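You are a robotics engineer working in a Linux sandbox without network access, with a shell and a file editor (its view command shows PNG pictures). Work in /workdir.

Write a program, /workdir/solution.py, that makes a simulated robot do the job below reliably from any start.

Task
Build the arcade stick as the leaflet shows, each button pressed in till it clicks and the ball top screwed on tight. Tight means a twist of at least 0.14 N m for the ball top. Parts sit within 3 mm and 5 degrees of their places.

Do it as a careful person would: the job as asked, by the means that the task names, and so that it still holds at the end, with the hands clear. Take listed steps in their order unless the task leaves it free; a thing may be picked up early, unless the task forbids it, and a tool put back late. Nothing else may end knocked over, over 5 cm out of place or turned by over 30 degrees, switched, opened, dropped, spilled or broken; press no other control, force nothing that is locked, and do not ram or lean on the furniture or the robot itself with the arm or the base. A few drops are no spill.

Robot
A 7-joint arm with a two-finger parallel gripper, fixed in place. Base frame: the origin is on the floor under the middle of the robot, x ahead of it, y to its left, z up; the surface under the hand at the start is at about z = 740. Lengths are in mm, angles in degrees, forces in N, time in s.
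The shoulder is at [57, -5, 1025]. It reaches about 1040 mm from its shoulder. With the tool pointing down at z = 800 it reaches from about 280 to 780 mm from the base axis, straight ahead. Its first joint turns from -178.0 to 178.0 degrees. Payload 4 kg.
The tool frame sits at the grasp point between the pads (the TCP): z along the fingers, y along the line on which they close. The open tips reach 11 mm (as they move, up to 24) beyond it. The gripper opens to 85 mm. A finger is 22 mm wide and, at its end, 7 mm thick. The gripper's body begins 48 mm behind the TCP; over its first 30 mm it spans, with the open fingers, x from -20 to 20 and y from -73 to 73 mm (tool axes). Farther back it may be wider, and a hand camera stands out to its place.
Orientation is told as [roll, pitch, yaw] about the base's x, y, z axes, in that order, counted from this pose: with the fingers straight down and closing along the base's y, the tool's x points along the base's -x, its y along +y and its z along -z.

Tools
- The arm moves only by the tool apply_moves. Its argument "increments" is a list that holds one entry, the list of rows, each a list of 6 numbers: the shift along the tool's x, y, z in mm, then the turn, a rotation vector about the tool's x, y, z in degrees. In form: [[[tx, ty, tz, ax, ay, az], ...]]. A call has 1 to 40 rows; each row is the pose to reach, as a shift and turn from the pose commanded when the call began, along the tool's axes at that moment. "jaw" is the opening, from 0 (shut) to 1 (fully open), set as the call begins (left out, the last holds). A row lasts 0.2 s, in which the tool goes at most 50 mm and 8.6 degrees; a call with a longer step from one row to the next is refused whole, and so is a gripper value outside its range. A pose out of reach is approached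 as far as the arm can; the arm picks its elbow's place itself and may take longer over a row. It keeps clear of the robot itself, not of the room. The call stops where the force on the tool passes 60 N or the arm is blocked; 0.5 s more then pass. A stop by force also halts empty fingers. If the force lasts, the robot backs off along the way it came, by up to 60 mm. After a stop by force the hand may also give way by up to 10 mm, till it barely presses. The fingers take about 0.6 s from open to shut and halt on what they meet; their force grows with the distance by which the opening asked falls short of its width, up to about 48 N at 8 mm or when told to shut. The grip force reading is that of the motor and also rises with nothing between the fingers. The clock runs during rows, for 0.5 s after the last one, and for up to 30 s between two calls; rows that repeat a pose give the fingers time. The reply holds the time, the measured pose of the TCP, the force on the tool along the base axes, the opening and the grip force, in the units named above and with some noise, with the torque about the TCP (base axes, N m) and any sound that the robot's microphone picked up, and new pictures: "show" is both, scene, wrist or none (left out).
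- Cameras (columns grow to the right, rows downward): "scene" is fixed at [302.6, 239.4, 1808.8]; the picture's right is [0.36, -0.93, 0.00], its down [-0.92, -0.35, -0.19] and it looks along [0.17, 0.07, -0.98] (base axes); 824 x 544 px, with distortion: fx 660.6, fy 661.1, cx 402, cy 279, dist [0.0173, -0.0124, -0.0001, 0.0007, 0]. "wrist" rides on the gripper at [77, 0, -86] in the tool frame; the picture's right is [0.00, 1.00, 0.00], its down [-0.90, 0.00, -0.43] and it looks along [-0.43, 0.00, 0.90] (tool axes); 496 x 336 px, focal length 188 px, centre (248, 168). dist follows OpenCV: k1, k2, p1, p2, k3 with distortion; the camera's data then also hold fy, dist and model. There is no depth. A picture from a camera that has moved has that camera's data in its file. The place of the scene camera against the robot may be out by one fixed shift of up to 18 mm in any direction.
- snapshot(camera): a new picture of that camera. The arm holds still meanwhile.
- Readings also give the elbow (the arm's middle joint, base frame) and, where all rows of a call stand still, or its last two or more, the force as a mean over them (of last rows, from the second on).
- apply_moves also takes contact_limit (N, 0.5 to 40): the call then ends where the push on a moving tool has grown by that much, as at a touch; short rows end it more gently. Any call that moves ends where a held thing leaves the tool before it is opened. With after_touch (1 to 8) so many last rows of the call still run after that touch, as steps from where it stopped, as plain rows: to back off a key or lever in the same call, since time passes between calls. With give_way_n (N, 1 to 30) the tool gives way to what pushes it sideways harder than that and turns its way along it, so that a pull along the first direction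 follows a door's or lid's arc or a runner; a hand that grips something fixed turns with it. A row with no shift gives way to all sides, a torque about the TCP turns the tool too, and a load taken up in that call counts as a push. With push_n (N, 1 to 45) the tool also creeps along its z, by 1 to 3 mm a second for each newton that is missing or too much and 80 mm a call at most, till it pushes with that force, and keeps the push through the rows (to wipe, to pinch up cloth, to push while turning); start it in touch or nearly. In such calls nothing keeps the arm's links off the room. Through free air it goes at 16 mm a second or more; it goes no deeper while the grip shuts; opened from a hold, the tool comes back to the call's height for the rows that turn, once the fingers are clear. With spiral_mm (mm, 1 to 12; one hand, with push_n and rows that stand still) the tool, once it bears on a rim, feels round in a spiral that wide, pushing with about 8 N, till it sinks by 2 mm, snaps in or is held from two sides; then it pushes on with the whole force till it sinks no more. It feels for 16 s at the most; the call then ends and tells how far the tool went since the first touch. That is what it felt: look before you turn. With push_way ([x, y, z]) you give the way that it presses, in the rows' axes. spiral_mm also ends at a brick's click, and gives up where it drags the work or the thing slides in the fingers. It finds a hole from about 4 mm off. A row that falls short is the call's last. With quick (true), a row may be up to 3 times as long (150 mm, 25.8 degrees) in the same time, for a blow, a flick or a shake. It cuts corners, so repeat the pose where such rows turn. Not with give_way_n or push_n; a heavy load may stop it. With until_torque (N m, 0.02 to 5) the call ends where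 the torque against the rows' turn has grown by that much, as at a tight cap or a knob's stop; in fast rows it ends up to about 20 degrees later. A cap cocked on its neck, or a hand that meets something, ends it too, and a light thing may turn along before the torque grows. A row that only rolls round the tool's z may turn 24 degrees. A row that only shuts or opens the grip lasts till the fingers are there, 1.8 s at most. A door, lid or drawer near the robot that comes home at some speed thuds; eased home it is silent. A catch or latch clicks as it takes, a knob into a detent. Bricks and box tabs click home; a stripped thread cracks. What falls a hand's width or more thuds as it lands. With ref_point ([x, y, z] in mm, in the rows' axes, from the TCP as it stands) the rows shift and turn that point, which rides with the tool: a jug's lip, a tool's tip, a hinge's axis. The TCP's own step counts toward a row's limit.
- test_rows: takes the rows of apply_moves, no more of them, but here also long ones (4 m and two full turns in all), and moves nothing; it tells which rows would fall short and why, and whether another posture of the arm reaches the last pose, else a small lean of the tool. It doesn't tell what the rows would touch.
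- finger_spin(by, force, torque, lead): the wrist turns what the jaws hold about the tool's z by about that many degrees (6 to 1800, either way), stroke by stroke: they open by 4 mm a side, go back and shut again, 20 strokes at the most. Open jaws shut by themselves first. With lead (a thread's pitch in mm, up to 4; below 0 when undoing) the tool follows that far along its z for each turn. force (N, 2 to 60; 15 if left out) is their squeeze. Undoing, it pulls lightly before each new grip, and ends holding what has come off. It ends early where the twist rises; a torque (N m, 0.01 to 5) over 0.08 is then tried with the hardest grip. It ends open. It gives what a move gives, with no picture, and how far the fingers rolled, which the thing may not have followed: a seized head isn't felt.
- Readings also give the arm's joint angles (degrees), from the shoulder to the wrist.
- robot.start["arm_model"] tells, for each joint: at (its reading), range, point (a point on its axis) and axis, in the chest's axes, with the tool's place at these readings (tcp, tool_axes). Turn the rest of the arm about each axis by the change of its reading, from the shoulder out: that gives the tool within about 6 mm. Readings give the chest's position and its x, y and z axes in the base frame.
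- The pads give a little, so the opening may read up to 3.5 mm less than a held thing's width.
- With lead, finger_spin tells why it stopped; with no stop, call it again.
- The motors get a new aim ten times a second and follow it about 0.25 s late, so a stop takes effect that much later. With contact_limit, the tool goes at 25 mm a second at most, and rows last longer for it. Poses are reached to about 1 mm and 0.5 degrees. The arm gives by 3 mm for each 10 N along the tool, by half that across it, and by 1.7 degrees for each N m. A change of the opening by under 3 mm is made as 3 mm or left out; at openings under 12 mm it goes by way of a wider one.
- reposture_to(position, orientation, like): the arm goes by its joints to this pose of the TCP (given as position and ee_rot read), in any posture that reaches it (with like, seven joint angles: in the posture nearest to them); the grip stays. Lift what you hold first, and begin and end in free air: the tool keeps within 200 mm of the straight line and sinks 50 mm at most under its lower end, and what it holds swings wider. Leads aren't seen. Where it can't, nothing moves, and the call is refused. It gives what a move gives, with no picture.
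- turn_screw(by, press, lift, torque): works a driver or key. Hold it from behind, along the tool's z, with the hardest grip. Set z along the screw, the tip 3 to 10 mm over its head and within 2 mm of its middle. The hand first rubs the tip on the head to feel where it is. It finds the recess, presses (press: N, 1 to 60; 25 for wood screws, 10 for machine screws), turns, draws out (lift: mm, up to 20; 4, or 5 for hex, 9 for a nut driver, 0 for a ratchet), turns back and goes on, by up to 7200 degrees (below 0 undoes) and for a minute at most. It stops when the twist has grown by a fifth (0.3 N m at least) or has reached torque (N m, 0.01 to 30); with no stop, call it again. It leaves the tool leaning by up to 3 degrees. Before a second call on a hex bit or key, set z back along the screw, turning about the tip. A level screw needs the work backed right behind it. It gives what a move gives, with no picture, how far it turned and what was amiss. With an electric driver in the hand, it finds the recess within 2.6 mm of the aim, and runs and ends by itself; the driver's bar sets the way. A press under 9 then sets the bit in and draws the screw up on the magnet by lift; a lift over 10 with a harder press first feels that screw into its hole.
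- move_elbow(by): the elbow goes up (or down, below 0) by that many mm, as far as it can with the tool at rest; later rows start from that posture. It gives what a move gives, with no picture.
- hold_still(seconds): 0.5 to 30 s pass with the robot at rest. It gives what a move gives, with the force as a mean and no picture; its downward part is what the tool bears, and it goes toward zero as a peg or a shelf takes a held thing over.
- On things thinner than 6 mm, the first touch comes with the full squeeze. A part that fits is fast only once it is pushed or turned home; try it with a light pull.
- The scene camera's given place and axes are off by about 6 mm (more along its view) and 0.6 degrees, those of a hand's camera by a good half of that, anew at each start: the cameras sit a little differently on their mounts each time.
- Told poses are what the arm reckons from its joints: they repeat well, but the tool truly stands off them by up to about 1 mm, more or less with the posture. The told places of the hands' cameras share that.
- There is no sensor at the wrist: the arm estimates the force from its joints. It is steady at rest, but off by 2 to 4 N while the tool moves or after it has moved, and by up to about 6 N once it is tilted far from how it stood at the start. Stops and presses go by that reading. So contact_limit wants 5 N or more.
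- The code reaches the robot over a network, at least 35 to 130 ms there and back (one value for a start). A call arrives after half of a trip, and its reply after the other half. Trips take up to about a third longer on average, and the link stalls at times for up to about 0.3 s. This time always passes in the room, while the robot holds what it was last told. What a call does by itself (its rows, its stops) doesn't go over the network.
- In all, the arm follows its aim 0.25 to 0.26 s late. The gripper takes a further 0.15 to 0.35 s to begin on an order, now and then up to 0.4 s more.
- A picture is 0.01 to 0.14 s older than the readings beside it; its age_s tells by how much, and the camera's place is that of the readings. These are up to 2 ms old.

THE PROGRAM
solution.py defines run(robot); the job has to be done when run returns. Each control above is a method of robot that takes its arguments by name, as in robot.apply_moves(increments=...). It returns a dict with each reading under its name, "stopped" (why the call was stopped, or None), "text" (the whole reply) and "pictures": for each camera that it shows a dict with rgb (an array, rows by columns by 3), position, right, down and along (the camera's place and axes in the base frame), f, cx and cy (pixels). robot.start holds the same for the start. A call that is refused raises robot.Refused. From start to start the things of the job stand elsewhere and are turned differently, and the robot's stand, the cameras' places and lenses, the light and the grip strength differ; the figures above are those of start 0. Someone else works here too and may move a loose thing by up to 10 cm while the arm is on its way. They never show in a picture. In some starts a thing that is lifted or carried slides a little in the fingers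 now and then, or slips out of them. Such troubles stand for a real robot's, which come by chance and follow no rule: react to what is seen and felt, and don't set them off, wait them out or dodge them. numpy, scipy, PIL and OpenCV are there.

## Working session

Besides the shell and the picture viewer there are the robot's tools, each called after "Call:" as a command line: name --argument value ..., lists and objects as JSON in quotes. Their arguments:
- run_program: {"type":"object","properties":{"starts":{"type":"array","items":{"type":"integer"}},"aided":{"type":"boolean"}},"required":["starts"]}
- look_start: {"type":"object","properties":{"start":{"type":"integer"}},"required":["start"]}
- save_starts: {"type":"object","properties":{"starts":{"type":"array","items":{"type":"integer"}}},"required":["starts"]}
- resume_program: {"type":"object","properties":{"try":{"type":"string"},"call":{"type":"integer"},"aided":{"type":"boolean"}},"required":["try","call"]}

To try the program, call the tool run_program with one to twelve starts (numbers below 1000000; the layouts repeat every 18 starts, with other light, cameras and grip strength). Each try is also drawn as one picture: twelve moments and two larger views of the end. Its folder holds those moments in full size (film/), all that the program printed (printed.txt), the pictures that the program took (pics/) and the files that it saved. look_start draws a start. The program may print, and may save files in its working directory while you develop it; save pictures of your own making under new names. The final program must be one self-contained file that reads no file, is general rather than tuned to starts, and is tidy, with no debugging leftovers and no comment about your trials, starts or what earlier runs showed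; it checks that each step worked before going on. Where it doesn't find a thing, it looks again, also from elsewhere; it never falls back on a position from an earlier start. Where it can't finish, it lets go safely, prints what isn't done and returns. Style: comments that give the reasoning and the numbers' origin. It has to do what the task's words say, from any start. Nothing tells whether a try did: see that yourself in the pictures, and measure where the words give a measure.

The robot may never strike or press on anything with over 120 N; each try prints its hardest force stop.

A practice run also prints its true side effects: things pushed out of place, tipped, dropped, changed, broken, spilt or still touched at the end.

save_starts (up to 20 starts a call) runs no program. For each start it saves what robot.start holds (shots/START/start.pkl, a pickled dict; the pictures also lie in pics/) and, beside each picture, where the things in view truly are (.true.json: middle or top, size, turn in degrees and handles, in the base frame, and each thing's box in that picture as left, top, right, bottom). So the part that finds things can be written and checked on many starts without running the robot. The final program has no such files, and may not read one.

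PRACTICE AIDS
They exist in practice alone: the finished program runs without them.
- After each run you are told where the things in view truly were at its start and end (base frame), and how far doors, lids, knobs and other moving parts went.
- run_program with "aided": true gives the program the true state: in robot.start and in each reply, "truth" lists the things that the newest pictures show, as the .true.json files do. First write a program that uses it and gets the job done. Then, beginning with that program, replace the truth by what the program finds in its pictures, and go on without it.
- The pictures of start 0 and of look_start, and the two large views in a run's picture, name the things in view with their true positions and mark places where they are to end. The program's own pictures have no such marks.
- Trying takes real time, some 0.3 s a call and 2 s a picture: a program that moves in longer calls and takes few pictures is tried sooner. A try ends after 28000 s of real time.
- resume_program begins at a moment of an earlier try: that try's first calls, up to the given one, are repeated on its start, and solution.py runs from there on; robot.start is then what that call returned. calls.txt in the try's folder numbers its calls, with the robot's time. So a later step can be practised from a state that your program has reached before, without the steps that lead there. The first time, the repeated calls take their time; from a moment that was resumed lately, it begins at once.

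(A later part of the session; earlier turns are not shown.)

```bash
cd /workdir; cat src/d_arm.py; sed -n 1,330p src/e_job.py
```

```text
# ---------------------------------------------------------------------------- the arm

# Link lengths from robot.start["arm_model"]; the shoulder lies on the first joint's axis.
SHOULDER = np.array([60.0, 0.0, 1025.0])
UPPER_ARM, FOREARM, HAND = 420.8, 314.3, 309.5
POINTING_DOWN = np.diag([-1.0, 1.0, -1.0])
FULL_OPENING = 85.0
HALF_FINGER = 11.0


def azimuth(point):
    return heading(point[:2] - SHOULDER[:2])


def tool_axes(point, twist=0.0, lean=0.0):
    """Fingers down, the camera outward turned by the twist, the tips leaning toward the camera."""
    return spin(azimuth(point) + 180 + twist) @ POINTING_DOWN @ turn((0, lean, 0))


def fingertip(opening):
    """How far the tips reach past the TCP: they swing on links 57.5 mm long."""
    return np.sqrt(57.5 ** 2 - (opening / 2 - 5.5) ** 2) - 32.1


def hand_points(opening):
    """Points that fill out the hand, in the tool frame."""
    half, tip = opening / 2, fingertip(opening)
    boxes = [((-11, 11), (half, half + 7), (tip - 16, tip), 8),             # a fingertip
             ((-11, 11), (half, half + 12), (tip - 36, tip - 24), 8),
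             ((-20, 20), (half, half + 14), (tip - 50, tip - 40), 14),      # its links
             ((-13, 13), (half + 14, half + 32), (tip - 58, tip - 46), 14),
             ((-20, 20), (0, min(half + 45, 73)), (-78, -50), 15),          # the body
             ((-58, 40), (0, 30), (-125, -75), 20),
             ((62, 102), (0, 16), (-118, -80), 16),                         # the camera
             ((-46, 70), (0, 47), (-200, -140), 30),                        # the wrist
             ((-46, 46), (0, 46), (-330, -230), 46)]
    points = np.array([p for *sides, step in boxes for p in product(
        *(np.linspace(a, b, int(np.ceil((b - a) / step)) + 1) for a, b in sides))])
    return np.r_[points, points * (1, -1, 1)]


def strain(pose):
    """How awkward a pose is with the elbow up: 0 at best, infinite where it can't be held."""
    at, axes = pose
    wrist = at - HAND * axes[:, 2] - SHOULDER
    reach = norm(wrist)
    if not 262 < reach < 726:       # the elbow's stop, and 9 mm short of a straight arm
        return np.inf
    slope = np.arccos(wrist[2] / reach) + np.arccos((reach ** 2 + FOREARM ** 2 - UPPER_ARM ** 2) / (2 * reach * FOREARM))
    forearm, below = (np.sin(a) * unit(wrist * (1, 1, 0)) + np.cos(a) * UP for a in (slope, slope + np.pi / 2))
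    bend = angle_between(forearm, axes[:, 2])
    roll = angle_between(np.cross(axes[:, 2], forearm), axes[:, 1])
    # Joint 6 ends at 117 degrees and joint 7 at 175. The hand has to stay bent down from the
    # forearm: passing through a straight wrist makes joints 5 and 7 whirl.
    if not 22 < bend < 112 or roll > 145 or below @ axes[:, 2] < 0.2:
        return np.inf
    return (roll / 110) ** 2 + (max(reach - 705, 0) / 12) ** 2


def posture(pose):
    """A pose as six numbers between which the arm can move without winding up its wrist."""
    at, axes = pose
    turned = spin(-azimuth(at) - 180) @ axes @ POINTING_DOWN
    lean = swing(UP, turned[:, 2])
    return np.r_[at, heading((lean.T @ turned)[:, 0]), turn_vector(lean)[:2]]


def route(start, goal, stride):
    """Poses along the straight line to the goal, each within one row of the one before."""
    first, last = posture(start), posture(goal)
    count = max(1, int(np.ceil(norm(goal[0] - start[0]) / stride)))
    while True:
        poses = [(x[:3], spin(azimuth(x) + 180) @ turn((*x[4:], 0)) @ spin(x[3]) @ POINTING_DOWN)
                 for x in np.linspace(first, last, count + 1)]
        widest = max(norm(turn_vector(a[1].T @ b[1])) for a, b in zip(poses, poses[1:]))
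        if widest < 8.3:            # a row may turn by 8.6 degrees
            return poses[1:]
        count = max(count + 1, int(count * widest / 8.3))


class Arm:
    """The robot's calls, in terms of poses in the base frame."""

    def __init__(self, robot):
        self.robot = robot
        self.grip = None        # the opening at which the fingers hold a part
        self.clicked = False
        self.take(robot.start)

    @property
    def pose(self):
        return self.aim, self.axes

    @property
    def flipped(self):
        """Whether the wrist has gone over to its other way of holding a pose."""
        return self.reply['joint angles'][5] < 0 or abs(self.reply['joint angles'][4]) > 130

    def take(self, reply, aim=None):
        self.reply = reply
        self.at = np.array(reply['position'], float)
        # Rows count from the pose last commanded, about which the readings scatter by 0.3 mm.
        self.aim = self.at if aim is None or norm(self.at - aim) > 2 else aim + (self.at - aim) / 5
        self.axes = Rotation.from_euler('xyz', reply['ee_rot'], degrees=True).as_matrix() @ POINTING_DOWN
        self.opening = reply['gripper_width']
        self.clicked |= any(word in str(reply.get('heard')) for word in ('snap', 'click'))
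        if self.grip is not None and self.opening < self.grip - 7:
            self.grip = None
            raise Mishap('the part slipped out of the fingers')
        return reply

    def follow(self, poses, opening=None, show=None, in_free_air=False, **options):
        """Runs through the poses. Returns whether a touch, where one was asked for, ended it."""
        if opening is not None:
            options['jaw'] = float(min(opening / FULL_OPENING, 1))
        while poses:
            # Leaning swings the elbow out sideways, so it is put back up every 30 degrees.
            if in_free_air and abs(self.reply['joint angles'][2]) > 25:
                self.take(self.robot.move_elbow(by=250), self.aim)
            catching_up = route(self.pose, poses[0], 45)[:-1]
            if len(catching_up) > 2:
                raise Mishap('the arm fell short of a pose')
            poses = catching_up + poses
            # Twenty rows turn by less than half a circle, so their rotation vectors stay in line.
            leans = [angle_between(axes[:, 2], self.axes[:, 2]) for _, axes in poses[:20]]
            count = next((i for i, lean in enumerate(leans) if lean > 35), 20)
            batch, poses = poses[:count], poses[count:]
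            rows = [np.r_[(at - self.aim) @ self.axes, turn_vector(self.axes.T @ axes)] for at, axes in batch]
            if show and not poses:
                options['show'] = show
            reply = self.robot.apply_moves(increments=[np.array(rows).tolist()], **options)
            self.take(reply, None if reply['stopped'] or 'push_n' in options else batch[-1][0])
            if reply['stopped']:
                if 'contact_limit' in options or 'push_n' in options:
                    return True
                raise Mishap(f'the arm was stopped: {reply["stopped"]}')
        return False

    def go(self, pose, stride=35, **options):
        return self.follow(route(self.pose, pose, stride), **options)

    def rise(self, by):
        self.go((self.aim + by * UP, self.axes), 20)

    def stay(self, rows, **options):
        return self.follow([self.pose] * rows, **options)

    def feel(self, pose, limit=7):
        """Goes slowly toward a pose; returns whether it met something on the way."""
        return self.go(pose, 3, contact_limit=limit)

    def push(self, force, **options):
        self.stay(4, push_n=force, push_way=(-UP @ self.axes).tolist(), **options)

    def open(self, opening):
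        self.grip = None
        self.stay(4, opening=opening)

    def reposture(self, point):
        """Brings the elbow up and the wrist to the middle of its range, as strain() assumes."""
        angle = float(azimuth(point))
        self.take(self.robot.reposture_to(position=point.tolist(), orientation=[0, 0, angle - 180],
                                          like=[angle, 30, 0, 80, 0, 70, 0]))


# ---------------------------------------------------------------------------- the job

TWISTS = range(-135, 136, 15)
ATTEMPTS = 8
BALL_TORQUE = 0.2       # 0.14 N m are asked for; the rest allows for the noise of the reading


@dataclass
class Held:
    """A part in the fingers: its gripping place and its axis in the tool frame."""
    kind: str
    at: np.ndarray
    axis: np.ndarray

    def poses(self, target, up=None):
        """Hand poses that bring the part to the target with its axis, or the given way, up."""
        axes = swing(self.axis if up is None else up, UP)
        return [(target - spin(yaw) @ axes @ self.at, spin(yaw) @ axes) for yaw in range(0, 360, 15)]

    def resting(self, spot, up):
        """Hand poses in which the part touches the table at this spot."""
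        poses = self.poses(spot + SHAPES[self.kind].rest(swing(up, UP) @ self.axis) * UP, up)
        # One that is left lying goes crosswise, since the wrist leans farthest to the sides.
        return [pose for pose in poses if abs(pose[1] @ self.axis @ spin(azimuth(spot))[:, 0]) < 0.45]


class Job:
    def __init__(self, robot):
        self.robot = robot
        self.arm = Arm(robot)
        self.world = None
        self.held = None
        self.mount = np.zeros(6)
        self.tints = {}
        self.misgrips = []      # hand poses at which a grip has failed
        self.cocked = False     # whether the last press found its button stuck above the hole
        self.ball = None        # the ball's place and axis when it was last known
        self.undone = ['the buttons', 'the sleeve', 'the washer', 'the ball top']

    # ---- planning and travelling

    def body(self, opening):
        """The points of the hand and of what it holds, in the tool frame."""
        points = hand_points(opening)
        if self.held:
            points = np.r_[points, SHAPES[self.held.kind].points(self.held.axis, 12) + self.held.at]
        return points

    def best(self, poses, points, ignoring=(), room=12):
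        """The cost of the easiest of the poses that leaves the points room, and that pose."""
        least, choice = np.inf, None
        for cost, pose in sorted(((strain(pose), pose) for pose in poses), key=lambda pair: pair[0]):
            if cost < least:
                gap = self.world.clearance(points @ pose[1].T + pose[0], ignoring)
                cost += (max(room - gap, 0) / 4) ** 2 + 25 * max(3 - gap, 0) if gap > -1 else np.inf
                if cost < least:
                    least, choice = cost, pose
        return least, choice

    def travel(self, goal, opening=None, show=None):
        """Goes up, across and down to a pose, no higher than it has to."""
        if self.arm.flipped:
            self.go_home()
        points = self.body(max(self.arm.opening, opening or 0))
        ends = (self.arm.pose, goal)
        needed = min(15, *(self.world.clearance(points @ axes.T + at) - 1 for at, axes in ends))
        for height in self.world.table + np.arange(30, 360, 10):
            up, over = ((np.r_[at[:2], max(at[2], height)], axes) for at, axes in ends)
            across = route(up, over, 35)
            if all(self.world.clearance(points @ axes.T + at) > max(needed, 6)
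                   for at, axes in route(up, over, 12)):
                break
        # A repeated row at each corner keeps the arm from cutting it.
        poses = route(self.arm.pose, up, 25) + [up] if up[0][2] > self.arm.at[2] else []
        poses += across + [over] + (route(over, goal, 25) if over[0][2] > goal[0][2] else [])
        self.arm.follow(poses + [goal], opening, show, in_free_air=True)
        if norm(goal[0] - self.arm.at) > 15 or norm(turn_vector(goal[1].T @ self.arm.axes)) > 6:
            raise Mishap('the arm fell short of a pose')

    def go_home(self):
        """Draws the hand up and back from the leaflet, and sets the joints to their usual posture."""
        home = SHOULDER + spin(azimuth(self.arm.at)) @ (430, 0, -25)
        self.arm.rise(60)
        with suppress(Mishap):      # with a joint at its end it gets only part of the way
            self.arm.go((home, self.arm.axes))
        self.arm.reposture(home)

    def view(self):
        view = View(self.arm.reply['pictures'], 'wrist', self.mount)
        return view.balance(self.tints['wrist']) if self.tints else view

    def vantage(self, target, distance, twists=TWISTS, lean=0):
        """A pose with the target that far beyond the TCP, leaning outward as much as need be."""
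        points = hand_points(FULL_OPENING)
        outward = np.cross(spin(azimuth(target))[:, 0], UP)
        for extra, farther in sorted(product(range(0, 56, 8), range(0, 161, 20)), key=lambda e: e[0] + e[1] / 3):
            turns = [turn(extra * outward) @ tool_axes(target, twist, lean) for twist in twists]
            cost, pose = self.best([(target - (distance + farther) * axes[:, 2], axes) for axes in turns],
                                   points, room=22)
            if cost < 4:
                return pose
        return None

    def look_at(self, target, distance, twists=TWISTS, lean=0):
        """A hand picture of a place; None if the arm can't get there."""
        pose = self.vantage(target, distance, twists, lean)
        if pose is None:
            return None
        self.travel(pose, FULL_OPENING, 'wrist')
        return self.view()

    # ---- finding the case and the leaflet

    def scene(self, reply=None):
        """A scene picture, moved so that the case stands where the hand camera has it."""
        view = View((reply or self.robot.snapshot(camera='scene'))['pictures'], 'scene')
        if 'scene' not in self.tints:
            self.tints['scene'] = table_tint([view], self.world.case, BEIGE, 0.13)
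        anchor(view.balance(self.tints['scene']), self.world.case, self.world.empty)
        return view

    def first_sight_of_case(self):
        pictures, angle = self.robot.start['pictures'], azimuth(self.arm.at)
        for offset in (0, 45, -45, 90, -90, None):
            for camera in ('wrist', 'scene'):
                case = find_case(View(pictures, camera), TABLE_GUESS + CASE_HEIGHT)
                if case is not None:
                    return case
            if offset is not None:      # the arm may hide it from one camera and miss it with the other
                self.arm.reposture(SHOULDER + spin(angle + offset) @ (430, 0, 30))
                self.arm.stay(2, show='both')
                pictures = self.arm.reply['pictures']
        raise Unfinished('the case is nowhere to be seen')

    def calibrate(self):
        """Finds the case and the error of the hand camera's mount."""
        self.world = World(self.first_sight_of_case())
        self.arm.reposture(SHOULDER + spin(azimuth(self.world.case)) @ (430, 0, -25))
        for _ in range(3):
            views, cases = [], []
            # Twists tell the camera's sideways error from the case's place, leans its height.
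            for twist, lean, spot in ((0, 25, (20, 0)), (-70, 0, (10, 0)), (0, -12, (45, 15)),
                                      (70, 0, (45, 15)), (0, 0, (-10, 0))):
                target = place(self.world.case, (*spot, 0))
                view = self.look_at(target - 30 * tool_axes(target, twist)[:, 0], 85, [twist], lean)
                case = view and find_case(view, self.world.case[2])
                if case is not None:
                    views.append(view)
                    cases.append(case)
                    self.world.case = case
            if len(views) >= 4:
                mount, case, misfit = calibrate(views, cases, self.world.empty)
                if misfit < 0.4:        # a good fit leaves some 0.15 pixels
                    self.mount, self.world = mount, World(case)
                    self.tints['wrist'] = table_tint(views, case, finger_tint(views[-1]) + BEIGE, 0.03)
                    return [view.balance(self.tints['wrist']) for view in views]
        raise Unfinished('the hand camera could not be calibrated on the case')

    def find_case_again(self):
        """Finds the case anew when it is not where it was."""
        for distance, twist in ((170, 0), (240, 60), (240, -60)):
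            pose = self.vantage(self.world.case[:3], distance, [twist])
            if pose is not None:
                self.travel(pose, show='wrist')
                case = find_case(self.view(), self.world.case[2])
                if case is None:
                    case = find_case(self.scene(), self.world.case[2])
                if case is not None:
                    self.world.case = case
                    return
        raise Mishap('the case is not to be seen')

    def read_leaflet(self):
        """Finds the leaflet, which the hand has to keep clear of, and reads the colours from it."""
        middle = self.world.case[:3]
        for side in (None, None, 0, -25, 25):
            if side is None:
                first = 'scene' not in self.tints
                view = self.scene(self.robot.start if first else None)
            else:
                view = self.look_at(SHOULDER + spin(side) @ (middle - SHOULDER), 260, [0], 30)
            leaflet, fit = find_leaflet(view, self.world.case) if view else (None, 0)
            if fit < 0.7:
                continue
            self.world.leaflet = leaflet
            view = self.look_at(on_sheet(leaflet, (30, 45)), 170, [-15, 0, 15], 32)
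            leaflet, fit = find_leaflet(view, self.world.case, leaflet) if view else (None, 0)
            if fit > 0.7:
                self.world.leaflet = leaflet
                colours = read_colours(view, leaflet)
                if colours:
                    return colours
        raise Unfinished('the leaflet could not be read')

    # ---- finding a part

    def search(self):
        """Looks over the table bit by bit: with the scene camera, then from the hand."""
        self.world.note(self.scene())
        yield
        angles = azimuth(self.world.case) + np.array([-54, -36, -18, 0, 18, 36, 54])
        stations = [SHOULDER * (1, 1, 0) + spin(angle) @ (reach, 0, self.world.table)
                    for angle in angles for reach in (400, 580, 760)]
        while stations:
            stations.sort(key=lambda station: apart(station, self.arm.at))
            station = stations.pop(0)
            view = self.world.inside(station) > -20 and self.look_at(station, 170, [-30, 0, 30])
            if view:
                self.world.note(view, self.arm.opening)
                if len(stations) % 7 == 6:      # the arm now hides another part of the table
                    self.world.note(self.scene())
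                yield

    def seen_near(self, view, part, within):
        """The nearest sighting in a hand picture that may be this part, or None."""
        seen = [other for other in self.world.note(view, self.arm.opening)
                if other.look == part.look and apart(other.at, part.at) < within]
        return min(seen, key=lambda other: apart(other.at, part.at), default=None)

    def examine_from_above(self, rough):
        """Measures a white button with the scene camera, with the arm out of the way of it and the case."""
        middle = azimuth(self.world.case)
        side = 1 if azimuth(rough.at) < middle else -1
        for angle in (45, 65, -70):
            self.look_at(SHOULDER + spin(middle + side * angle) @ (420, 0, self.world.table - SHOULDER[2]), 200, [0])
            view = self.scene()
            if view.anchored:
                part = min((part for part in self.world.sightings(view, None)
                            if part.look == rough.look and apart(part.at, rough.at) < 35),
                           key=lambda part: apart(part.at, rough.at), default=None)
                if part is not None:
                    part.kind, part.at = part.look, place_by_cap(view, part)
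                    return part
        return None

    def examine(self, rough):
        """Looks at a sighting from close by, and slantwise from more sides if it is in doubt."""
        part, twists = None, TWISTS
        for views in range(4):
            view = self.look_at((part or rough).at, 70, twists, -20 * (views % 2))
            if view is None:
                break
            if dazzled(view, rough):
                part, misfit = self.examine_from_above(rough), 0
                break
            twist = posture(self.arm.pose)[3]
            twists = [other for other in twists if abs(other - twist) > 40]
            seen = self.seen_near(view, part or rough, 25 if part else 35)
            if seen is None:
                # Only a black part is apt to merge with what is behind it.
                if part is None and (rough.look in BUTTONS or views):
                    break
                continue
            seen.outlines = (part.outlines if part else []) + seen.outlines
            part = seen
            misfit, lead = fit_part(part)
            if spoilt_view(part) is not None:
                del part.outlines[spoilt_view(part)]
                misfit, lead = fit_part(part)
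            if misfit < 0.55 and lead > 0.2 and (part.axis[2] > 0.9 or len(part.outlines) > 1):
                break
        self.world.forget(rough.at, 0)
        self.world.forget((part or rough).at, 18)
        if part is None or misfit > 1.3:
            return None
        self.world.parts.append(part)
        return part

    def locate(self, kind):
        """A part of this kind, freshly measured."""
        search, tried = self.search(), []
        while True:
            hopefuls = [part for part in self.world.parts
                        if part.look == LOOKS[kind] and part.kind in (kind, None)
                        and self.world.inside(part.at) > 15     # dark gaps along its edge look like parts
                        and sum(apart(part.at, spot) < 15 for spot in tried) < 2]
            if not hopefuls:
                if next(search, 'over') == 'over':
                    raise Mishap(f'no {kind} part is to be seen')
                continue
            rough = min(hopefuls, key=lambda part: (part.kind is None, apart(part.at, self.world.case[:3])))
            tried.append(rough.at)
            part = self.examine(rough)
            if part and part.kind == kind:
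                return part

    def ball_axis(self, ball):
        """Which way the ball's top points: away from its hole, or up if no side shows one."""
        if self.ball is not None and apart(ball.at, self.ball[0]) < 14:
            # Since it was last known it can only have rolled, by as much as it has moved.
            axis = turn(np.degrees(np.cross(UP, ball.at - self.ball[0]) / 17.5)) @ self.ball[1]
            return UP if angle_between(axis, UP) < 22 else axis
        found = []
        for twist in (-135, -45, 45, 135):
            view = self.look_at(ball.at + 30 * tool_axes(ball.at, twist)[:, 0], 45,
                                [twist, twist * 5 / 6, twist * 2 / 3])
            if view:
                way, clarity = find_thread(view, ball.at)
                if clarity > 0.3:
                    found.append(way * clarity * (way @ unit(view.origin - ball.at)) ** 2)
        return -unit(np.sum(found, 0)) if found else UP

    # ---- gripping and setting down

    def grip_for(self, part, axes):
        """How the part would sit in a hand turned this way, with the tips clear of the ground."""
        offset, width = part.handle(axes)
        ground, room = UP @ axes, part.at[2] - part.floor + 9 * part.on_peg - 2.5
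        if part.on_head:        # there the flange counts as the ground
            ground, room = -part.axis @ axes, -offset - 3.5
        slant, steep = abs(ground[0]), max(-ground[2], 0.1)
        # A low part is taken by the lower corner of a leaning finger.
        aside = 0
        if slant > 0.1:
            aside = np.clip(HALF_FINGER - (room - 3 * steep) / slant, 0, 9 if part.flat else 6)
        bite = np.clip((room - (HALF_FINGER - aside) * slant) / steep, 0.7, part.shape.bite)
        at = np.array([-np.sign(ground[0]) * aside, 0, fingertip(width) - bite])
        return Held(part.kind, at - offset * part.axis @ axes, part.axis @ axes)

    def plan_grip(self, part, turns, then):
        """The hand's axes that are best for gripping the part and for what is then done with it."""
        wide, narrow = (hand_points(part.span(turns[0]) + extra) for extra in (14, 6))
        least, choice = np.inf, None
        for axes in sorted(turns, key=lambda axes: axes[2, 2]):
            held = self.grip_for(part, axes)
            pose, later = (part.at - axes @ held.at, axes), then(held, axes)
            if not later:
                continue
            cost = sum((angle_between(turned[:, 2], -UP) / 35) ** 2 for turned in (axes, later[0][1]))
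            cost += 30 * sum(apart(at, pose[0]) < 20 and norm(turn_vector(other.T @ axes)) < 25
```

```bash
cd /workdir; sed -n 331,730p src/e_job.py
```

```text
                             for at, other in self.misgrips)
            if cost < least and strain((pose[0] + 45 * UP, axes)) < np.inf:
                cost += self.best([pose], wide, [part])[0]
                if cost < least:
                    cost += self.best(later, narrow, [part])[0]
                    if cost < least:
                        least, choice = cost, axes
        return choice

    def look_again(self, part):
        """Corrects the part's place by the picture just taken, in case it has been moved."""
        view = self.view()
        if dazzled(view, part):
            return
        seen = self.seen_near(view, part, 20)
        if seen is None:
            if part in self.world.parts and (part.kind not in BUTTONS or part.axis[2] < 0.9):
                return      # glare or a dark background may hide it; bare table would have shown
            self.world.forget(part.at, 0)
            raise Mishap(f'the {part.kind} part is no longer where it was')
        misfit, at, _ = fit_outlines(seen, part.shape, lambda x: (np.r_[x[:2], part.at[2]], part.axis), part.at[:2])
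        if apart(at, part.at) > (4 if misfit < 0.7 else 8):
            self.world.forget(part.at, 22)
            self.world.parts.append(seen)
            raise Mishap(f'the {part.kind} part has moved')
        if misfit < 0.7:
            part.at = at

    def close_on(self, part, axes):
        """Shuts the fingers on a part. Returns whether it is as wide as it should be that way."""
        held, width, span = self.grip_for(part, axes), part.handle(axes)[1], part.span(axes)
        self.travel((part.at - axes @ held.at + 45 * UP, axes), 70, 'wrist')
        self.look_again(part)
        goal = part.at - axes @ held.at
        self.misgrips.append((goal, axes))
        self.arm.go((goal + 35 * UP, axes), 3, opening=span + 14)
        self.arm.feel((goal - 4 * part.flat * UP, axes), 9)
        if self.arm.at[2] > goal[2] + 2.5 + 2 * part.flat:
            raise Mishap(f'the fingers met something on the way down to the {part.kind} part')
        if part.flat:       # only corners that are pressed on the ground catch it
            self.arm.push(8)
            self.arm.push(8, opening=0)
        self.arm.stay(5, opening=0)
        as_seen = width - 3.5 < self.arm.opening < span + 2.5
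        if not (as_seen or part.kind in BUTTONS and 17 < self.arm.opening < span + 8):
            self.arm.open(span + 14)
            raise Mishap(f'the fingers missed the {part.kind} part')
        self.misgrips.pop()
        return as_seen

    def grip(self, part, axes):
        if part.seen_from > 500:
            # The scene camera's place may be a few mm out. A pinch crosswise to the grip lines it up.
            across = self.plan_grip(part, [spin(angle) @ axes for angle in (90, -90)],
                                    lambda held, _: held.poses(part.at + 30 * UP))
            if across is not None:
                self.close_on(part, across)
                self.let_go(14)
        as_seen = self.close_on(part, axes)
        self.world.take(part)
        # The fingers centre it between them; along them it stays where it stood.
        self.held = Held(part.kind, (part.at - self.arm.at) @ self.arm.axes * (1, 0, 1), part.axis @ self.arm.axes)
        self.arm.grip = self.arm.opening
        self.arm.rise(20)
        if not as_seen:     # on a clear spot it can be looked at from all sides
            self.put_down(self.world.clear_spots(part), UP @ self.arm.axes)
            raise Mishap(f'the {part.kind} part did not lie as it seemed to')

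    def let_go(self, by=10):
        self.held = None
        self.arm.open(self.arm.opening + by)
        self.arm.rise(30)

    def put_down(self, spots, up):
        """Sets the held part down on the first spot that will do, with this way of the tool frame up."""
        held, points = self.held, hand_points(self.arm.opening + 6)
        poses = (self.best(held.resting(spot, up), points)[1] for spot in spots)
        pose = next(filter(None, poses), None)
        if pose is None:
            raise Mishap('there is no way to set the part down')
        self.travel((pose[0] + 25 * UP, pose[1]))
        self.arm.feel((pose[0] - 8 * UP, pose[1]), 5)
        if self.arm.at[2] > pose[0][2] + 10:
            raise Mishap('the part did not get down to the table')
        at, axis = self.arm.at + self.arm.axes @ held.at, self.arm.axes @ held.axis
        self.world.expect(held.kind, at)
        if held.kind == 'ball' and self.ball is not None:
            self.ball = at, axis
        self.let_go()

    def set_aside(self, part):
        """Moves a part to a clear spot, and on the way raises its axis as far as that can be done."""
        tilt = angle_between(part.axis, UP)
        anyhow = [tool_axes(part.at, twist, lean) for twist in TWISTS for lean in range(-50, 51, 10)]
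        # To raise it the fingers have to close along the hinge of that turn.
        along, across = ([spin(heading(part.axis) + side) @ POINTING_DOWN @ turn((0, lean, 0))
                          for side in sides for lean in range(-55, 56, 5)] for sides in ((0, 180), (90, 270)))
        if not 12 < tilt < 168:
            along = anyhow
        choices = [(rest, along) for rest in part.shape.tilts if tilt - 100 < rest < tilt - 12]
        choices.append((None, anyhow if part.kind == 'ball' else along))
        if 70 < tilt < 110:     # it may have rolled up against something
            choices.append((None, across))
        for (rest, turns), spot in product(choices, self.world.clear_spots(part)):
            def way_up(held, axes):
                if rest is None:
                    return UP @ axes
                return min((turn((0, side * rest, 0)) @ held.axis for side in (-1, 1)), key=lambda up: up[2])

            axes = self.plan_grip(part, turns, lambda held, axes: held.resting(spot, way_up(held, axes)))
            if axes is not None:
                self.grip(part, axes)
                return self.put_down([spot], way_up(self.held, axes))
        raise Mishap(f'the {part.kind} part lies where it can not be gripped')

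    def fetch(self, kind, spot, height):
        """Grips a part so that it can be put in upright at this spot and height on the case."""
        for _ in range(7):
            part = self.locate(kind)
            if kind == 'ball':
                if apart(part.at, SHOULDER) > 680:      # too far out to be seen from all sides
                    self.ball = None
                    self.set_aside(part)
                    continue
                part.axis = self.ball_axis(part)
                self.ball = part.at, part.axis
            if angle_between(part.axis, UP) > 12 or part.at[2] - part.floor < 10 and kind in BUTTONS:
                self.set_aside(part)
                continue
            # The wrist has to spin the ball about its thread, so that is gripped straight.
            leans = [0] if kind == 'ball' else [-20, 20] if part.flat else range(-20, 21, 5)
            target = place(self.world.case, spot + height * UP)
            axes = self.plan_grip(part, [tool_axes(part.at, t, lean) for t, lean in product(TWISTS, leans)],
                                  lambda held, _: held.poses(target))
            if axes is not None:
                return self.grip(part, axes)
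            self.set_aside(part)
        raise Mishap(f'the {kind} part could not be made ready')

    # ---- putting in

    def line_up(self, spot, entry, seat):
        """Carries the held part over a spot on the case, which is measured on the way.

        Entry and seat are the heights of its gripping place over the panel as it enters and as
        it is let go. Returns the hand's axes.
        """
        points = hand_points(self.arm.opening + 6)
        for _ in range(3):
            _, pose = self.best(self.held.poses(place(self.world.case, spot + seat * UP)), points)
            if pose is None:
                raise Mishap('the place on the case is out of reach')
            # Short of the spot by this much, the part does not hide it from the camera.
            at = pose[0] + (entry - seat + 14) * UP - 25 * unit(pose[1][:, 0] * (1, 1, 0))
            while self.world.clearance(self.body(self.arm.opening) @ pose[1].T + at) < 6:
                at = at + 5 * UP
            self.travel((at, pose[1]), show='wrist')
            view = self.view()
            case = track_case(view, self.world.case, self.world.empty, spot, True)
            if case is not None:
                self.world.case = case
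                return pose[1]
            self.find_case_again()
        raise Mishap('the place on the case could not be measured')

    def put_in(self, spot, mouth, depth, enough):
        """Lowers the held part by a depth past the mouth of its place, or by enough at least."""
        entry = mouth + SHAPES[self.held.kind].rest(UP)
        for _ in range(3):
            axes = self.line_up(spot, entry, entry - depth)
            start = place(self.world.case, spot + entry * UP) - axes @ self.held.at
            self.travel((start + 8 * UP, axes))
            caught = np.inf
            while self.arm.at[2] < caught - 1.5:        # for as long as it gets on
                self.arm.feel((np.r_[self.arm.aim[:2], start[2] - depth], axes), 8)
                if start[2] - self.arm.at[2] >= enough:
                    return
                caught = self.arm.at[2]
                self.arm.push(9, spiral_mm=4)
            self.arm.go((np.r_[self.arm.aim[:2], start[2] + 18], self.arm.axes), 10)
        raise Mishap(f'the {self.held.kind} part does not go in')

    def tip_drop(self):
        """How far the lowest corner of the fingers lies under the held part's gripping place."""
        beyond = fingertip(self.arm.opening) - self.held.at[2]
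        return max(-np.dot((side - self.held.at[0], 0, beyond), self.held.axis) for side in (-HALF_FINGER, HALF_FINGER))

    def pressing_pose(self, top):
        """The pose in which the shut fingers touch this point, leaning only if it is far out."""
        for lean, twist in product(range(0, 31, 5), (posture(self.arm.pose)[3], 0)):
            axes = tool_axes(top, twist, lean)
            # A leaning finger presses with its lower edge, so that edge goes over the middle.
            at = top - axes @ (-min(lean, 9), 0, fingertip(0))
            room = self.world.clearance(hand_points(0) @ axes.T + at + 10 * UP, self.world.parts)
            if room > 5 and strain((at + 25 * UP, axes)) < np.inf:
                return at, axes
        raise Mishap('the button is out of reach')

    def press(self, hole, kind):
        """Presses a button that sits in its hole till it clicks."""
        top = place(self.world.case, HOLES[hole] + SEATED_TOP * UP)
        self.world.forget(top, 15)
        at, axes = self.pressing_pose(top)
        self.travel((at + 24 * UP, axes))
        self.arm.stay(3, opening=0)
        self.arm.feel((at - 12 * UP, axes))
        # A button that has dropped in stands 2 mm proud. One that is higher has cocked or sits on
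        # the rim, where pressing would wedge it; rubbed round, it rights itself.
        for width in (7, 10):
            if self.arm.at[2] > at[2] + 5:
                self.arm.push(9, spiral_mm=width)
        if self.arm.at[2] > at[2] + 5:      # it then counts as a loose part, to be put in anew
            self.cocked = True
            self.world.expect(kind, top, dropped=True)
            raise Mishap('the button does not go down into its hole')
        if self.arm.at[2] < at[2] - 4:
            raise Mishap('there is no button in the hole')
        for force in (25, 35, 45):
            if not self.arm.clicked:
                self.arm.push(force)
        if not self.arm.clicked:        # the last few newtons, short of the arm's own stop at 60
            self.arm.stay(1)
            self.arm.go((self.arm.at - 4 * UP, self.arm.axes), 1, contact_limit=10)
        self.arm.rise(55)               # the arm gives under the press, by up to half of this
        if not self.arm.clicked:
            raise Mishap('the button did not click')

    def mount_button(self, hole, kind, again):
        sits = False
        if not again:
            self.arm.clicked = False
        elif not self.cocked:       # it may be in its hole already
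            view = self.look_at(place(self.world.case, HOLES[hole]), 80)
            sits = view and shows_button(view, self.world.case, hole, kind)
        self.cocked = False
        if not sits:
            self.fetch(kind, HOLES[hole], 13)
            # The tips stop short of the flanges next to it; it drops the rest of the way.
            depth = max(SHAPES[kind].rest(UP) - self.tip_drop() - 4.5, 4.5)
            self.put_in(HOLES[hole], 0, depth, 3)
            self.let_go(6)
        self.press(hole, kind)
        self.world.filled[hole] = kind

    def look_at_shaft(self):
        """A slanting view of the shaft, with the case measured in it."""
        for _ in range(3):
            foot = place(self.world.case, SHAFT)
            poses = [(foot + 62 * UP + 45 * unit(axes[:, 0] * (1, 1, 0)), axes)
                     for axes in (tool_axes(foot, twist, -12) for twist in TWISTS)]
            _, pose = self.best(poses, hand_points(FULL_OPENING))
            if pose is not None:
                self.travel(pose, FULL_OPENING, 'wrist')
                view = self.view()
                case = track_case(view, self.world.case, [], SHAFT, False)
                if case is not None:
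                    self.world.case = case
                    return view
            self.find_case_again()
        raise Mishap('the shaft can not be looked at')

    def on_shaft(self, kind):
        view = self.look_at_shaft()
        if kind == 'sleeve':        # the bare shaft is not black at all
            return sleeve_width(view, self.world.case) > 4
        return washer_share(view, self.world.case) > 0.7       # the sleeve alone covers a third

    def slide_down(self):
        """Pushes down whatever hangs on the sleeve, with a finger on either side of it."""
        foot, opening = place(self.world.case, SHAFT), 20
        poses = Held('washer', fingertip(opening) * UP, -UP).poses(foot + 5 * UP)
        _, pose = self.best(poses, hand_points(opening))
        if pose is not None:
            self.travel((pose[0] + (STUD_TOP + 15) * UP, pose[1]), opening)
            self.arm.feel((pose[0] - 3 * UP, pose[1]))
            self.arm.rise(STUD_TOP + 15)

    def thread_on(self, kind, past):
        """Fetches the sleeve or the washer and lets it go on the shaft, under this height."""
        rest = SHAPES[kind].rest(UP)
        self.world.wanted.add(kind)
        self.fetch(kind, SHAFT, rest + 8)
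        depth = STUD_TOP - max(self.tip_drop() + 2.5 - rest, 1.5)
        self.put_in(SHAFT, STUD_TOP, depth, STUD_TOP - past)
        self.let_go()

    def mount_sleeve(self, again):
        if not (again and self.on_shaft('sleeve')):
            self.thread_on('sleeve', 12)
            if not self.on_shaft('sleeve'):
                raise Mishap('the sleeve is not on the shaft')
        self.world.wanted.discard('sleeve')

    def mount_washer(self, again):
        if again:
            self.slide_down()
            self.mount_sleeve(again)        # a jammed washer can draw the sleeve off
        if not (again and self.on_shaft('washer')):
            self.thread_on('washer', SLEEVE_TOP - 4)
            if not self.on_shaft('washer'):
                raise Mishap('the washer does not lie flat round the shaft')
        self.world.wanted.discard('washer')

    def ball_height(self):
        """How high the ball's middle is over the panel; None if it is not on the shaft."""
        view, foot = self.look_at_shaft(), place(self.world.case, SHAFT)
        image, guess = likeness(view, 'red'), foot + (BALL_SEAT + 3) * UP
        for pixels in patches(image > 0, 400):
            if norm(pixels.mean(0) - view.pixel(guess)) < 15:
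                ball = Part('red', guess, 0, [(view.origin, trace(view, image, pixels))], 'ball')
                return fit_outlines(ball, ball.shape, lambda x: (foot + x[0] * UP, UP), [BALL_SEAT])[1][2] - foot[2]
        return None

    def mount_ball(self, again):
        height = self.ball_height() if again else None
        if height is None:
            self.fetch('ball', SHAFT, BALL_SEAT + 5)
            self.put_in(SHAFT, STUD_TOP, 6, 1.5)
            self.held, self.arm.grip, self.ball = None, None, None
        else:
            width = SHAPES['ball'].width
            ball = Held('ball', (fingertip(width) - SHAPES['ball'].bite) * UP, -UP)
            at, axes = self.best(ball.poses(place(self.world.case, SHAFT + height * UP)), hand_points(width))[1]
            self.travel((at + 35 * UP, axes), width + 14)
            self.arm.feel((at, axes))
        # The thread has a pitch of 1 mm and takes six turns; a call does about two. The ball is
        # tight once a fresh grip meets the torque at once.
        for _ in range(8):
            reply = self.arm.take(self.robot.finger_spin(by=1800, force=20, torque=BALL_TORQUE, lead=1.0))
            if 'torque' in str(reply['stopped']) and abs(reply['fingers rolled']) < 15:
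                break
        else:
            raise Mishap('the ball does not get tight')
        self.arm.rise(45)
        height = self.ball_height()
        if height is None or height > BALL_SEAT + 2.5:
            raise Mishap('the ball is not screwed home')

    # ---- the whole

    def recover(self):
        """After a mishap: gets the hand empty and off everything."""
        lost = self.held if self.arm.grip is None else None
        if lost:
            self.held, self.ball = None, None
            at = self.arm.at + self.arm.axes @ lost.at
            at[2] = self.world.floor(at) + 15
            self.world.expect(lost.kind, at, dropped=True)
        self.arm.rise(40)
        if self.held:
            here = Part(LOOKS[self.held.kind], self.arm.at, self.world.table, [])
            self.put_down(self.world.clear_spots(here), self.held.axis)

    def attempt(self, name, step, *arguments):
        for number in range(ATTEMPTS):
            try:
                if number:
                    self.recover()
                return step(*arguments, again=number > 0)
            except (Mishap, self.robot.Refused) as trouble:
                print(f'{name}: {trouble}')
        raise Unfinished(f'{name} failed {ATTEMPTS} times')

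    def survey(self):
        """Gets to know the case, the leaflet and the table. Returns the big buttons' colours."""
        views = self.calibrate()
        colours = self.read_leaflet()
        self.world.note(self.scene(self.robot.start))
        for view in views:
            self.world.note(view, FULL_OPENING)
        self.world.note(self.scene())
        return colours

    def build(self):
        colours = ['white'] * 3 + self.survey()
        steps = [(f'button {hole + 1} ({kind})', self.mount_button, hole, kind)
                 for hole, kind in enumerate(colours)]
        steps += [('the sleeve', self.mount_sleeve), ('the washer', self.mount_washer),
                  ('the ball top', self.mount_ball)]
        self.undone = [name for name, *_ in steps]
        for step in steps:
            self.attempt(*step)
            del self.undone[0]

    def withdraw(self):
        """Leaves the hand empty and clear of everything."""
        for _ in range(3):      # this also sets down what it may still hold
            with suppress(Mishap, self.robot.Refused):
                self.recover()
                return


def run(robot):
    job = Job(robot)
    try:
        job.build()
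    except (Unfinished, Mishap, robot.Refused) as trouble:
        print(f'Stopped: {trouble}.')
    job.withdraw()
    print(f'Not done: {", ".join(job.undone)}.' if job.undone else 'The arcade stick is built.')
```

```bash
cd /workdir; cat dev/rp.py dev/tail.py dev/f.sh dev/pics.py dev/mk.sh; sh dev/f.sh 025_135 1 70 170
```

```text
import sys,pickle,copy; sys.path.insert(0,'/workdir/dev')
from sol import *
np.set_printoptions(precision=1,suppress=True,linewidth=200)
_L={}
def log(run):
    run=run if '/' in run else '/workdir/runs/'+run.replace('_','_start')
    if run not in _L: _L[run]={d['n']:d for d in pickle.load(open(run+'/log.pkl','rb'))}
    return _L[run]
def pic(d,cam='wrist'):
    p=dict(d['pictures'][cam]); p['rgb']=cv2.imdecode(p['rgb'],1); return p
def view(d,cam='wrist'):
    s=d['state']; return View({cam:pic(d,cam)},cam,s['mount'] if cam=='wrist' else np.zeros(6)).balance(s['tints'][cam])
N={'ball top':'ball','shaft sleeve':'sleeve','dust washer':'washer'}
def job(d,parts=True):
    class R: start=d
    j=Job(R); s=d['state']; j.mount,j.tints=s['mount'],s['tints']; j.world=w=World(s['case'].copy()); w.leaflet=s['leaflet']; w.filled=dict(s['filled'])
    if s['held']: j.held=Held(*s['held'])
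    for t in (d.get('truth') or []) if parts else []:
        k=N.get(t['name'],t['name'].split()[0])
        if k in SHAPES and t['centre'][2]<770: w.parts.append(Part(LOOKS[k],np.r_[t['centre'][:2],w.table+(22 if k=='washer' else SHAPES[k].rest(UP))],w.table+21*(k=='washer'),[],k))
    return j
def axes_of(d): return Rotation.from_euler('xyz',d['ee_rot'],degrees=True).as_matrix()@POINTING_DOWN


# ======== development logging only
import pickle, inspect, time, traceback, copy, zlib
np.set_printoptions(precision=1, suppress=True, linewidth=250)
LOG, TXT, JOB = [], [], []
def note(*a): TXT.append(' '.join(str(x) for x in a))
class Proxy:
    def __init__(s, r): s.r, s.start, s.Refused, s.n, s.truth = r, r.start, r.Refused, 0, r.start.get('truth'); s.keep('start', {}, r.start)
    def keep(s, name, kw, rep):
        tag = '/'.join(f.function for f in inspect.stack(0)[::-1] if f.function not in ('run','_run','keep','call','build','attempt','follow','<module>','wrapped','__init__') and 'solution' in f.filename or False)
        j = JOB[0] if JOB else None
        d = {k: v for k, v in rep.items() if k not in ('pictures', 'text')}
        d.update(n=s.n, tag=tag, name=name, kw={k: v for k, v in kw.items() if k != 'increments'})
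        if rep.get('pictures'):
            d['pictures'] = {c: {**p, 'rgb': cv2.imencode('.png', p['rgb'])[1]} for c, p in rep['pictures'].items()}
            if j: d['state'] = copy.deepcopy(dict(mount=j.mount, tints=j.tints, held=j.held and (j.held.kind, j.held.at, j.held.axis), case=j.world and j.world.case, leaflet=j.world and j.world.leaflet, filled=j.world and j.world.filled, parts=j.world and [(p.look, p.kind, p.at, p.axis, p.floor) for p in j.world.parts], top=j.world and j.world.top, fence=j.world and j.world.fence, block=j.world and j.world.block, dropped=j.world and j.world.dropped))
        if rep.get('truth'): s.truth = rep['truth']
        LOG.append(d)
        if name not in ('start', 'snapshot'):
            ex = {k: v for k, v in rep.items() if k in ('heard', 'fingers rolled', 'the tool went since the first touch') or 'reach' in k}
            note(' ', s.n, rep['time_s'], '/'.join(tag.split('/')[-4:]), rep['position'], 'F', rep['wrist_force'], 'w', rep['gripper_width'], 'q', [round(q) for q in rep['joint angles']][2:], (rep['stopped'] or '')[:70], ex or '')
    def __getattr__(s, name):
        def call(**kw):
            rep = getattr(s.r, name)(**kw); s.n += 1; s.keep(name, kw, rep); return rep
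        return call
def near(job, at):
    T = [t for t in job.robot.truth or [] if 'case' not in t['name'] and 'block' not in t['name']]
    if not T: return ''
    t = min(T, key=lambda t: apart(np.array(t['centre']), at))
    return f"TRUE {t['name']} d={np.array(t['centre']) - at} tilt {t['tilt']} yaw {t['yaw']}"
def watch(owner, name, say):
    f = getattr(owner, name) if owner else globals()[name]
    def wrapped(*a, **k):
        r = f(*a, **k); note(name.upper(), say(r, *a)); return r
    setattr(owner, name, wrapped) if owner else globals().__setitem__(name, wrapped)
watch(None, 'fit_part', lambda r, p: f'{p.kind} {p.at} {p.axis} views {len(p.outlines)} misfit {r[0]:.2f} lead {r[1]:.2f} {near(JOB[0], p.at)}')
watch(Job, 'look_again', lambda r, j, p: f'{p.kind} {p.at} {near(j, p.at)}')
watch(None, 'calibrate', lambda r, *a: f'{r[0].round(2).tolist()} {r[1]} {r[2]:.2f} {len(a[0])}')
watch(None, 'track_case', lambda r, v, c, *a: f'{r} {None if r is None else r - c} ' + str([(t["centre"], t["yaw"]) for t in JOB[0].robot.truth or [] if 'case' in t['name']]))
watch(None, 'find_leaflet', lambda r, *a: f'{r[0]} {r[1]:.2f}')
watch(None, 'read_colours', lambda r, *a: r)
watch(None, 'find_thread', lambda r, *a: f'az {heading(r[0]):.0f} el {np.degrees(np.arcsin(r[0][2])):.0f} {r[1]:.2f}')
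watch(Job, 'ball_axis', lambda r, j, b: f'az {heading(r):.0f} tilt {angle_between(r, UP):.0f} {near(j, b.at)}')
watch(Job, 'line_up', lambda r, j, *a: f'{j.held} {posture((j.arm.at, r))[3:]} HELD {j.arm.at + j.arm.axes @ j.held.at} {near(j, j.arm.at + j.arm.axes @ j.held.at)}')
watch(Job, 'grip', lambda r, j, p, ax: f'{p.kind} r {apart(p.at, SHOULDER):.0f} {posture((p.at, ax))[3:]}')
watch(None, 'sleeve_width', lambda r, *a: f'{r:.1f}')
watch(None, 'washer_share', lambda r, *a: f'{r:.2f}')
watch(None, 'shows_button', lambda r, *a: f'{r} {a[2:]}')
watch(Job, 'ball_height', lambda r, *a: f'{r}')
_init = Job.__init__
def _i(s, r): JOB.append(s); s.world = s.held = None; _init(s, r)
Job.__init__ = _i
_print = print
def print(*a): note('>>>', *a); _print(LOG[-1]['n'], *a)
_run = run
def run(robot):
    try: _run(Proxy(robot))
    except Exception: print(traceback.format_exc()[-500:])
    finally:
        pickle.dump(LOG, open('log.pkl', 'wb')); open('log.txt', 'w').write('\n'.join(TXT))
#!/bin/sh
# f.sh run from to [width]
awk -v a=$2 -v b=$3 '{ if ($1 ~ /^[0-9]+$/) n=$1; if (n>=a && n<=b) print }' /workdir/runs/$(echo $1 | sed 's/_/_start/')/log.txt | sed -E -e 's/^ +//; s/^([0-9]+) [0-9.]+ [a-z_]+\//\1 /; s/F \[[^,]*,[^,]*, ([^]]*)\]/F \1/; s/ q \[[^]]*\]//; s/look_at\/travel/look/; s/stopped in row [0-9]+: //; s/; the commanded.*//; s/the force on the tool changed.*/TOUCH/; s/\[\(\[.*//' | cut -c1-${4:-150}
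import sys, pickle, numpy as np, cv2
# pics.py out scale cols crop(x0,y0,x1,y1|-) run:n[:cam] ...
out, sc, cols, crop = sys.argv[1], float(sys.argv[2]), int(sys.argv[3]), sys.argv[4]
ims=[]; C={}
for a in sys.argv[5:]:
    p=a.split(':'); run=p[0] if '/' in p[0] else 'runs/'+p[0].replace('_','_start')
    if run not in C: C[run]={d['n']:d for d in pickle.load(open(run+'/log.pkl','rb'))}
    for n in p[1].split(','):
        n=int(n)
        while 'pictures' not in C[run][n]: n+=1
        d=C[run][n]; cam=p[2] if len(p)>2 else list(d['pictures'])[-1]
        im=cv2.imdecode(d['pictures'][cam]['rgb'],1)[...,::-1].copy()
        if crop!='-': x0,y0,x1,y1=map(int,crop.split(',')); im=im[y0:y1,x0:x1]
        im=cv2.resize(im,None,fx=sc,fy=sc,interpolation=cv2.INTER_CUBIC)
        cv2.putText(im,f'{p[0][-10:]}:{n}',(3,14),0,0.45,(0,255,255),1); ims.append(im)
H=max(i.shape[0] for i in ims); W=max(i.shape[1] for i in ims)
S=np.zeros((H*-(-len(ims)//cols),W*cols,3),np.uint8)
for k,i in enumerate(ims): S[k//cols*H:k//cols*H+i.shape[0],k%cols*W:k%cols*W+i.shape[1]]=i
cv2.imwrite(out,S)
#!/bin/sh
cd /workdir; cat src/a_head.py src/b_see.py src/c_world.py src/d_arm.py src/e_job.py > dev/sol.py
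cat dev/sol.py "$@" > solution.py
python -c "import ast;ast.parse(open('/workdir/solution.py').read())"
1 calibrate/reposture [359.2, 309.3, 1000.1] F 1.4 w 85.3  
2 calibrate/look [375.7, 331.1, 941.5] F -1.8 w 85.3  
3 calibrate/look [417.9, 397.5, 876.8] F 0.7 w 85.3  
4 calibrate/look [442.1, 410.1, 875.0] F 1.5 w 85.3  
5 calibrate/look [468.8, 396.8, 877.2] F 0.5 w 85.3  
6 calibrate/look [411.3, 354.2, 877.0] F 0.4 w 85.3  
CALIBRATE [-3.55, 2.57, -3.42, 0.17, -0.06, -0.22] [436.  379.3 791.2  53.2] 0.16 5
CALIBRATE [-0.0, -0.33, -1.26, 0.26, 0.21, -0.04] [440.9 388.6 790.3  53.2] 0.09 1
FIND_LEAFLET [673.2 521.8 739.2  53.6] 0.94
7 read_leaflet/look [639.6, 465.3, 923.0] F -1.8 w 85.3  
FIND_LEAFLET [672.  520.7 739.2  53.6] 0.95
READ_COLOURS ['red', 'yellow', 'green', 'blue', 'green', 'blue', 'red', 'yellow']
CALIBRATE [-0.0, -0.33, -1.26, 0.26, 0.21, -0.04] [440.9 388.6 790.3  53.2] 0.09 1
CALIBRATE [0.0, -0.41, -1.85, 0.19, 0.15, -0.04] [439.4 388.6 790.   53.1] 0.09 1
9 examine/look [364.3, 541.1, 827.9] F 0.5 w 85.3  
FIT_PART white [367.8 535.9 758.3] [0. 0. 1.] views 1 misfit 0.33 lead 0.24 TRUE white button d=[ 0.2  1.1 -6.3] tilt 0 yaw -99.0
10 grip/close_on/travel [367.9, 536.6, 821.6] F 0.6 w 69.9  
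LOOK_AGAIN white [368.  535.8 758.3] TRUE white button d=[ 0.   1.2 -6.3] tilt 0 yaw -99.0
11 grip/close_on/go [367.6, 536.4, 812.2] F 2.9 w 41.2  
12 close_on/feel/go [368.1, 535.9, 776.9] F 2.8 w 41.2  
13 grip/close_on/stay [368.1, 535.8, 777.0] F 3.2 w 26.9  
14 grip/rise/go [367.7, 535.9, 797.3] F -0.9 w 26.9  
GRIP white r 618 [60.  0.  0.]
15 put_in/line_up/travel [378.5, 422.6, 842.6] F 1.4 w 26.9  
TRACK_CASE [436.  379.4 791.2  53.2] [ 0.   0.1  0.  -0. ] 
LINE_UP Held(kind='white', at=array([ 0.2, -0. , 18.7]), axis=array([-0., -0., -1.])) [-0.6 -0.2 -0.3] HELD [378.5 422.7 823.9] TRUE white button d=[-0.5  0.3 -5.9] tilt 
16 put_in/travel [393.2, 442.3, 836.8] F 1.1 w 26.9  
17 put_in/feel/go [392.9, 441.9, 820.6] F 1.9 w 26.9  
18 let_go/open/stay [393.3, 441.8, 820.6] F 1.1 w 33.2  
19 let_go/rise/go [393.0, 442.0, 850.4] F 0.5 w 33.2  
20 press/travel [393.4, 443.0, 847.5] F 0.9 w 33.2  
21 press/stay [393.4, 443.0, 847.5] F 1.0 w 0.0  
22 press/feel/go [393.8, 442.5, 824.9] F 2.4 w 0.0 TOUCH
23 press/push/stay [394.0, 442.8, 824.5] F 24.6 w 0.0  
24 press/push/stay [393.8, 442.4, 823.4] F 34.5 w 0.0  {'heard': 'snap'}
25 press/rise/go [393.8, 442.5, 858.7] F -0.6 w 0.0  
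26 examine/look [426.5, 705.7, 826.0] F -0.5 w 85.3  
27 examine/look [84.1, 599.7, 828.5] F -0.3 w 85.3  
FIT_PART white [ 84.2 598.8 758.3] [0. 0. 1.] views 1 misfit 0.34 lead 0.24 TRUE white button d=[-0.2  0.2 -6.3] tilt 0 yaw 136.0
28 grip/close_on/travel [84.4, 597.9, 821.8] F 2.2 w 70.3  
LOOK_AGAIN white [ 84.1 598.9 758.3] TRUE white button d=[-0.1  0.1 -6.3] tilt 0 yaw 136.0
29 grip/close_on/go [84.6, 598.3, 811.7] F 2.4 w 41.2  
30 close_on/feel/go [84.1, 598.1, 776.8] F 1.3 w 41.2  
31 grip/close_on/stay [84.1, 598.3, 777.2] F 1.8 w 26.9  
32 grip/rise/go [84.0, 598.0, 796.4] F 0.2 w 26.9  
GRIP white r 599 [-0.  0.  0.]
33 put_in/line_up/travel [400.2, 452.3, 843.0] F 1.0 w 26.9  
TRACK_CASE [435.7 379.3 791.2  53.2] [-0.3 -0.1  0.   0. ] 
LINE_UP Held(kind='white', at=array([ 0.6, -0. , 18.9]), axis=array([ 0.,  0., -1.])) [-1.2  0.2  0.1] HELD [400.6 452.8 824.1] TRUE white button d=[ 0.4  0.2 -6.1] tilt 
34 put_in/travel [415.3, 471.3, 837.0] F 2.0 w 26.9  
35 put_in/feel/go [415.5, 471.8, 820.6] F 2.2 w 26.9  
36 let_go/open/stay [415.3, 471.6, 820.7] F 1.0 w 32.8  
37 let_go/rise/go [415.4, 471.4, 850.9] F 0.7 w 32.8  
38 press/travel [416.3, 472.1, 847.5] F 0.4 w 32.8  
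39 press/stay [416.3, 472.1, 847.5] F 0.4 w 0.0  
40 press/feel/go [416.0, 472.6, 824.6] F 3.2 w 0.0 TOUCH
41 press/push/stay [416.1, 472.7, 824.2] F 25.3 w 0.0  
42 press/push/stay [416.1, 472.1, 823.4] F 34.9 w 0.0  {'heard': 'snap'}
43 press/rise/go [416.0, 472.8, 857.8] F 0.3 w 0.0  
45 search/look [468.4, 411.9, 909.2] F 0.4 w 85.3  
47 examine/look [507.1, 544.6, 828.5] F -0.6 w 85.3  
48 examine/look [473.2, 669.9, 826.4] F -0.9 w 85.3  
FIT_PART white [487.5 682.1 758.3] [0. 0. 1.] views 1 misfit 0.28 lead 0.31 TRUE white button d=[ 0.5 -0.1 -6.3] tilt 0 yaw 161.0
49 grip/close_on/travel [473.0, 679.6, 880.1] F -2.2 w 69.9  
50 grip/close_on/travel [472.7, 683.5, 815.9] F -1.5 w 69.9  
>>> button 3 (white): the white part is no longer where it was
51 rise/go [473.2, 682.9, 855.3] F -3.3 w 69.9  
52 look [450.9, 566.6, 866.6] F 0.5 w 85.3  
53 look [438.7, 503.0, 870.9] F 1.8 w 85.3  
SHOWS_BUTTON False (2, 'white')
CALIBRATE [-0.0, -0.29, -1.09, 0.23, 0.13, -0.03] [439.5 389.1 790.4  53.2] 0.09 1
55 search/look [467.9, 411.6, 909.2] F 1.9 w 85.3  
57 examine/look [476.6, 675.0, 825.0] F -0.1 w 85.3  
FIT_PART white [487.2 682.2 758.3] [0. 0. 1.] views 1 misfit 0.43 lead 0.25 TRUE white button d=[ 0.8 -0.2 -6.3] tilt 0 yaw 161.0
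58 grip/close_on/travel [473.4, 680.5, 878.6] F -1.8 w 69.9  
59 grip/close_on/travel [472.9, 682.7, 814.7] F -2.8 w 69.9  
>>> button 3 (white): the white part is no longer where it was
60 rise/go [473.3, 682.9, 854.8] F -3.2 w 69.9  
61 look [451.1, 566.7, 866.2] F 1.0 w 85.3  
62 look [438.1, 503.4, 871.3] F 1.1 w 85.3  
SHOWS_BUTTON False (2, 'white')
CALIBRATE [0.0, -0.37, -1.52, 0.19, 0.17, -0.04] [439.4 388.2 790.1  53.1] 0.09 1
64 search/look [468.8, 412.2, 909.4] F 1.8 w 85.3  
66 examine/look [477.4, 674.9, 826.0] F 0.4 w 85.3  
FIT_PART white [487.2 682.3 758.3] [0. 0. 1.] views 1 misfit 0.45 lead 0.24 TRUE white button d=[ 0.8 -0.3 -6.3] tilt 0 yaw 161.0
67 grip/close_on/travel [477.3, 674.8, 825.8] F -0.7 w 85.3  {'out of reach, approached as far as the arm can': 'row 1'}
68 grip/close_on/travel [475.4, 680.2, 878.9] F -1.1 w 69.9  
69 grip/close_on/travel [473.5, 683.6, 815.7] F -2.7 w 69.9  
>>> button 3 (white): the white part is no longer where it was
70 rise/go [473.0, 682.8, 855.2] F -4.3 w 69.9  
```

```bash
cd /workdir; ./py dev/pics.py /tmp/a.png 1.4 2 - 025_135:26,47,48,50
```

```text
(no output)
```

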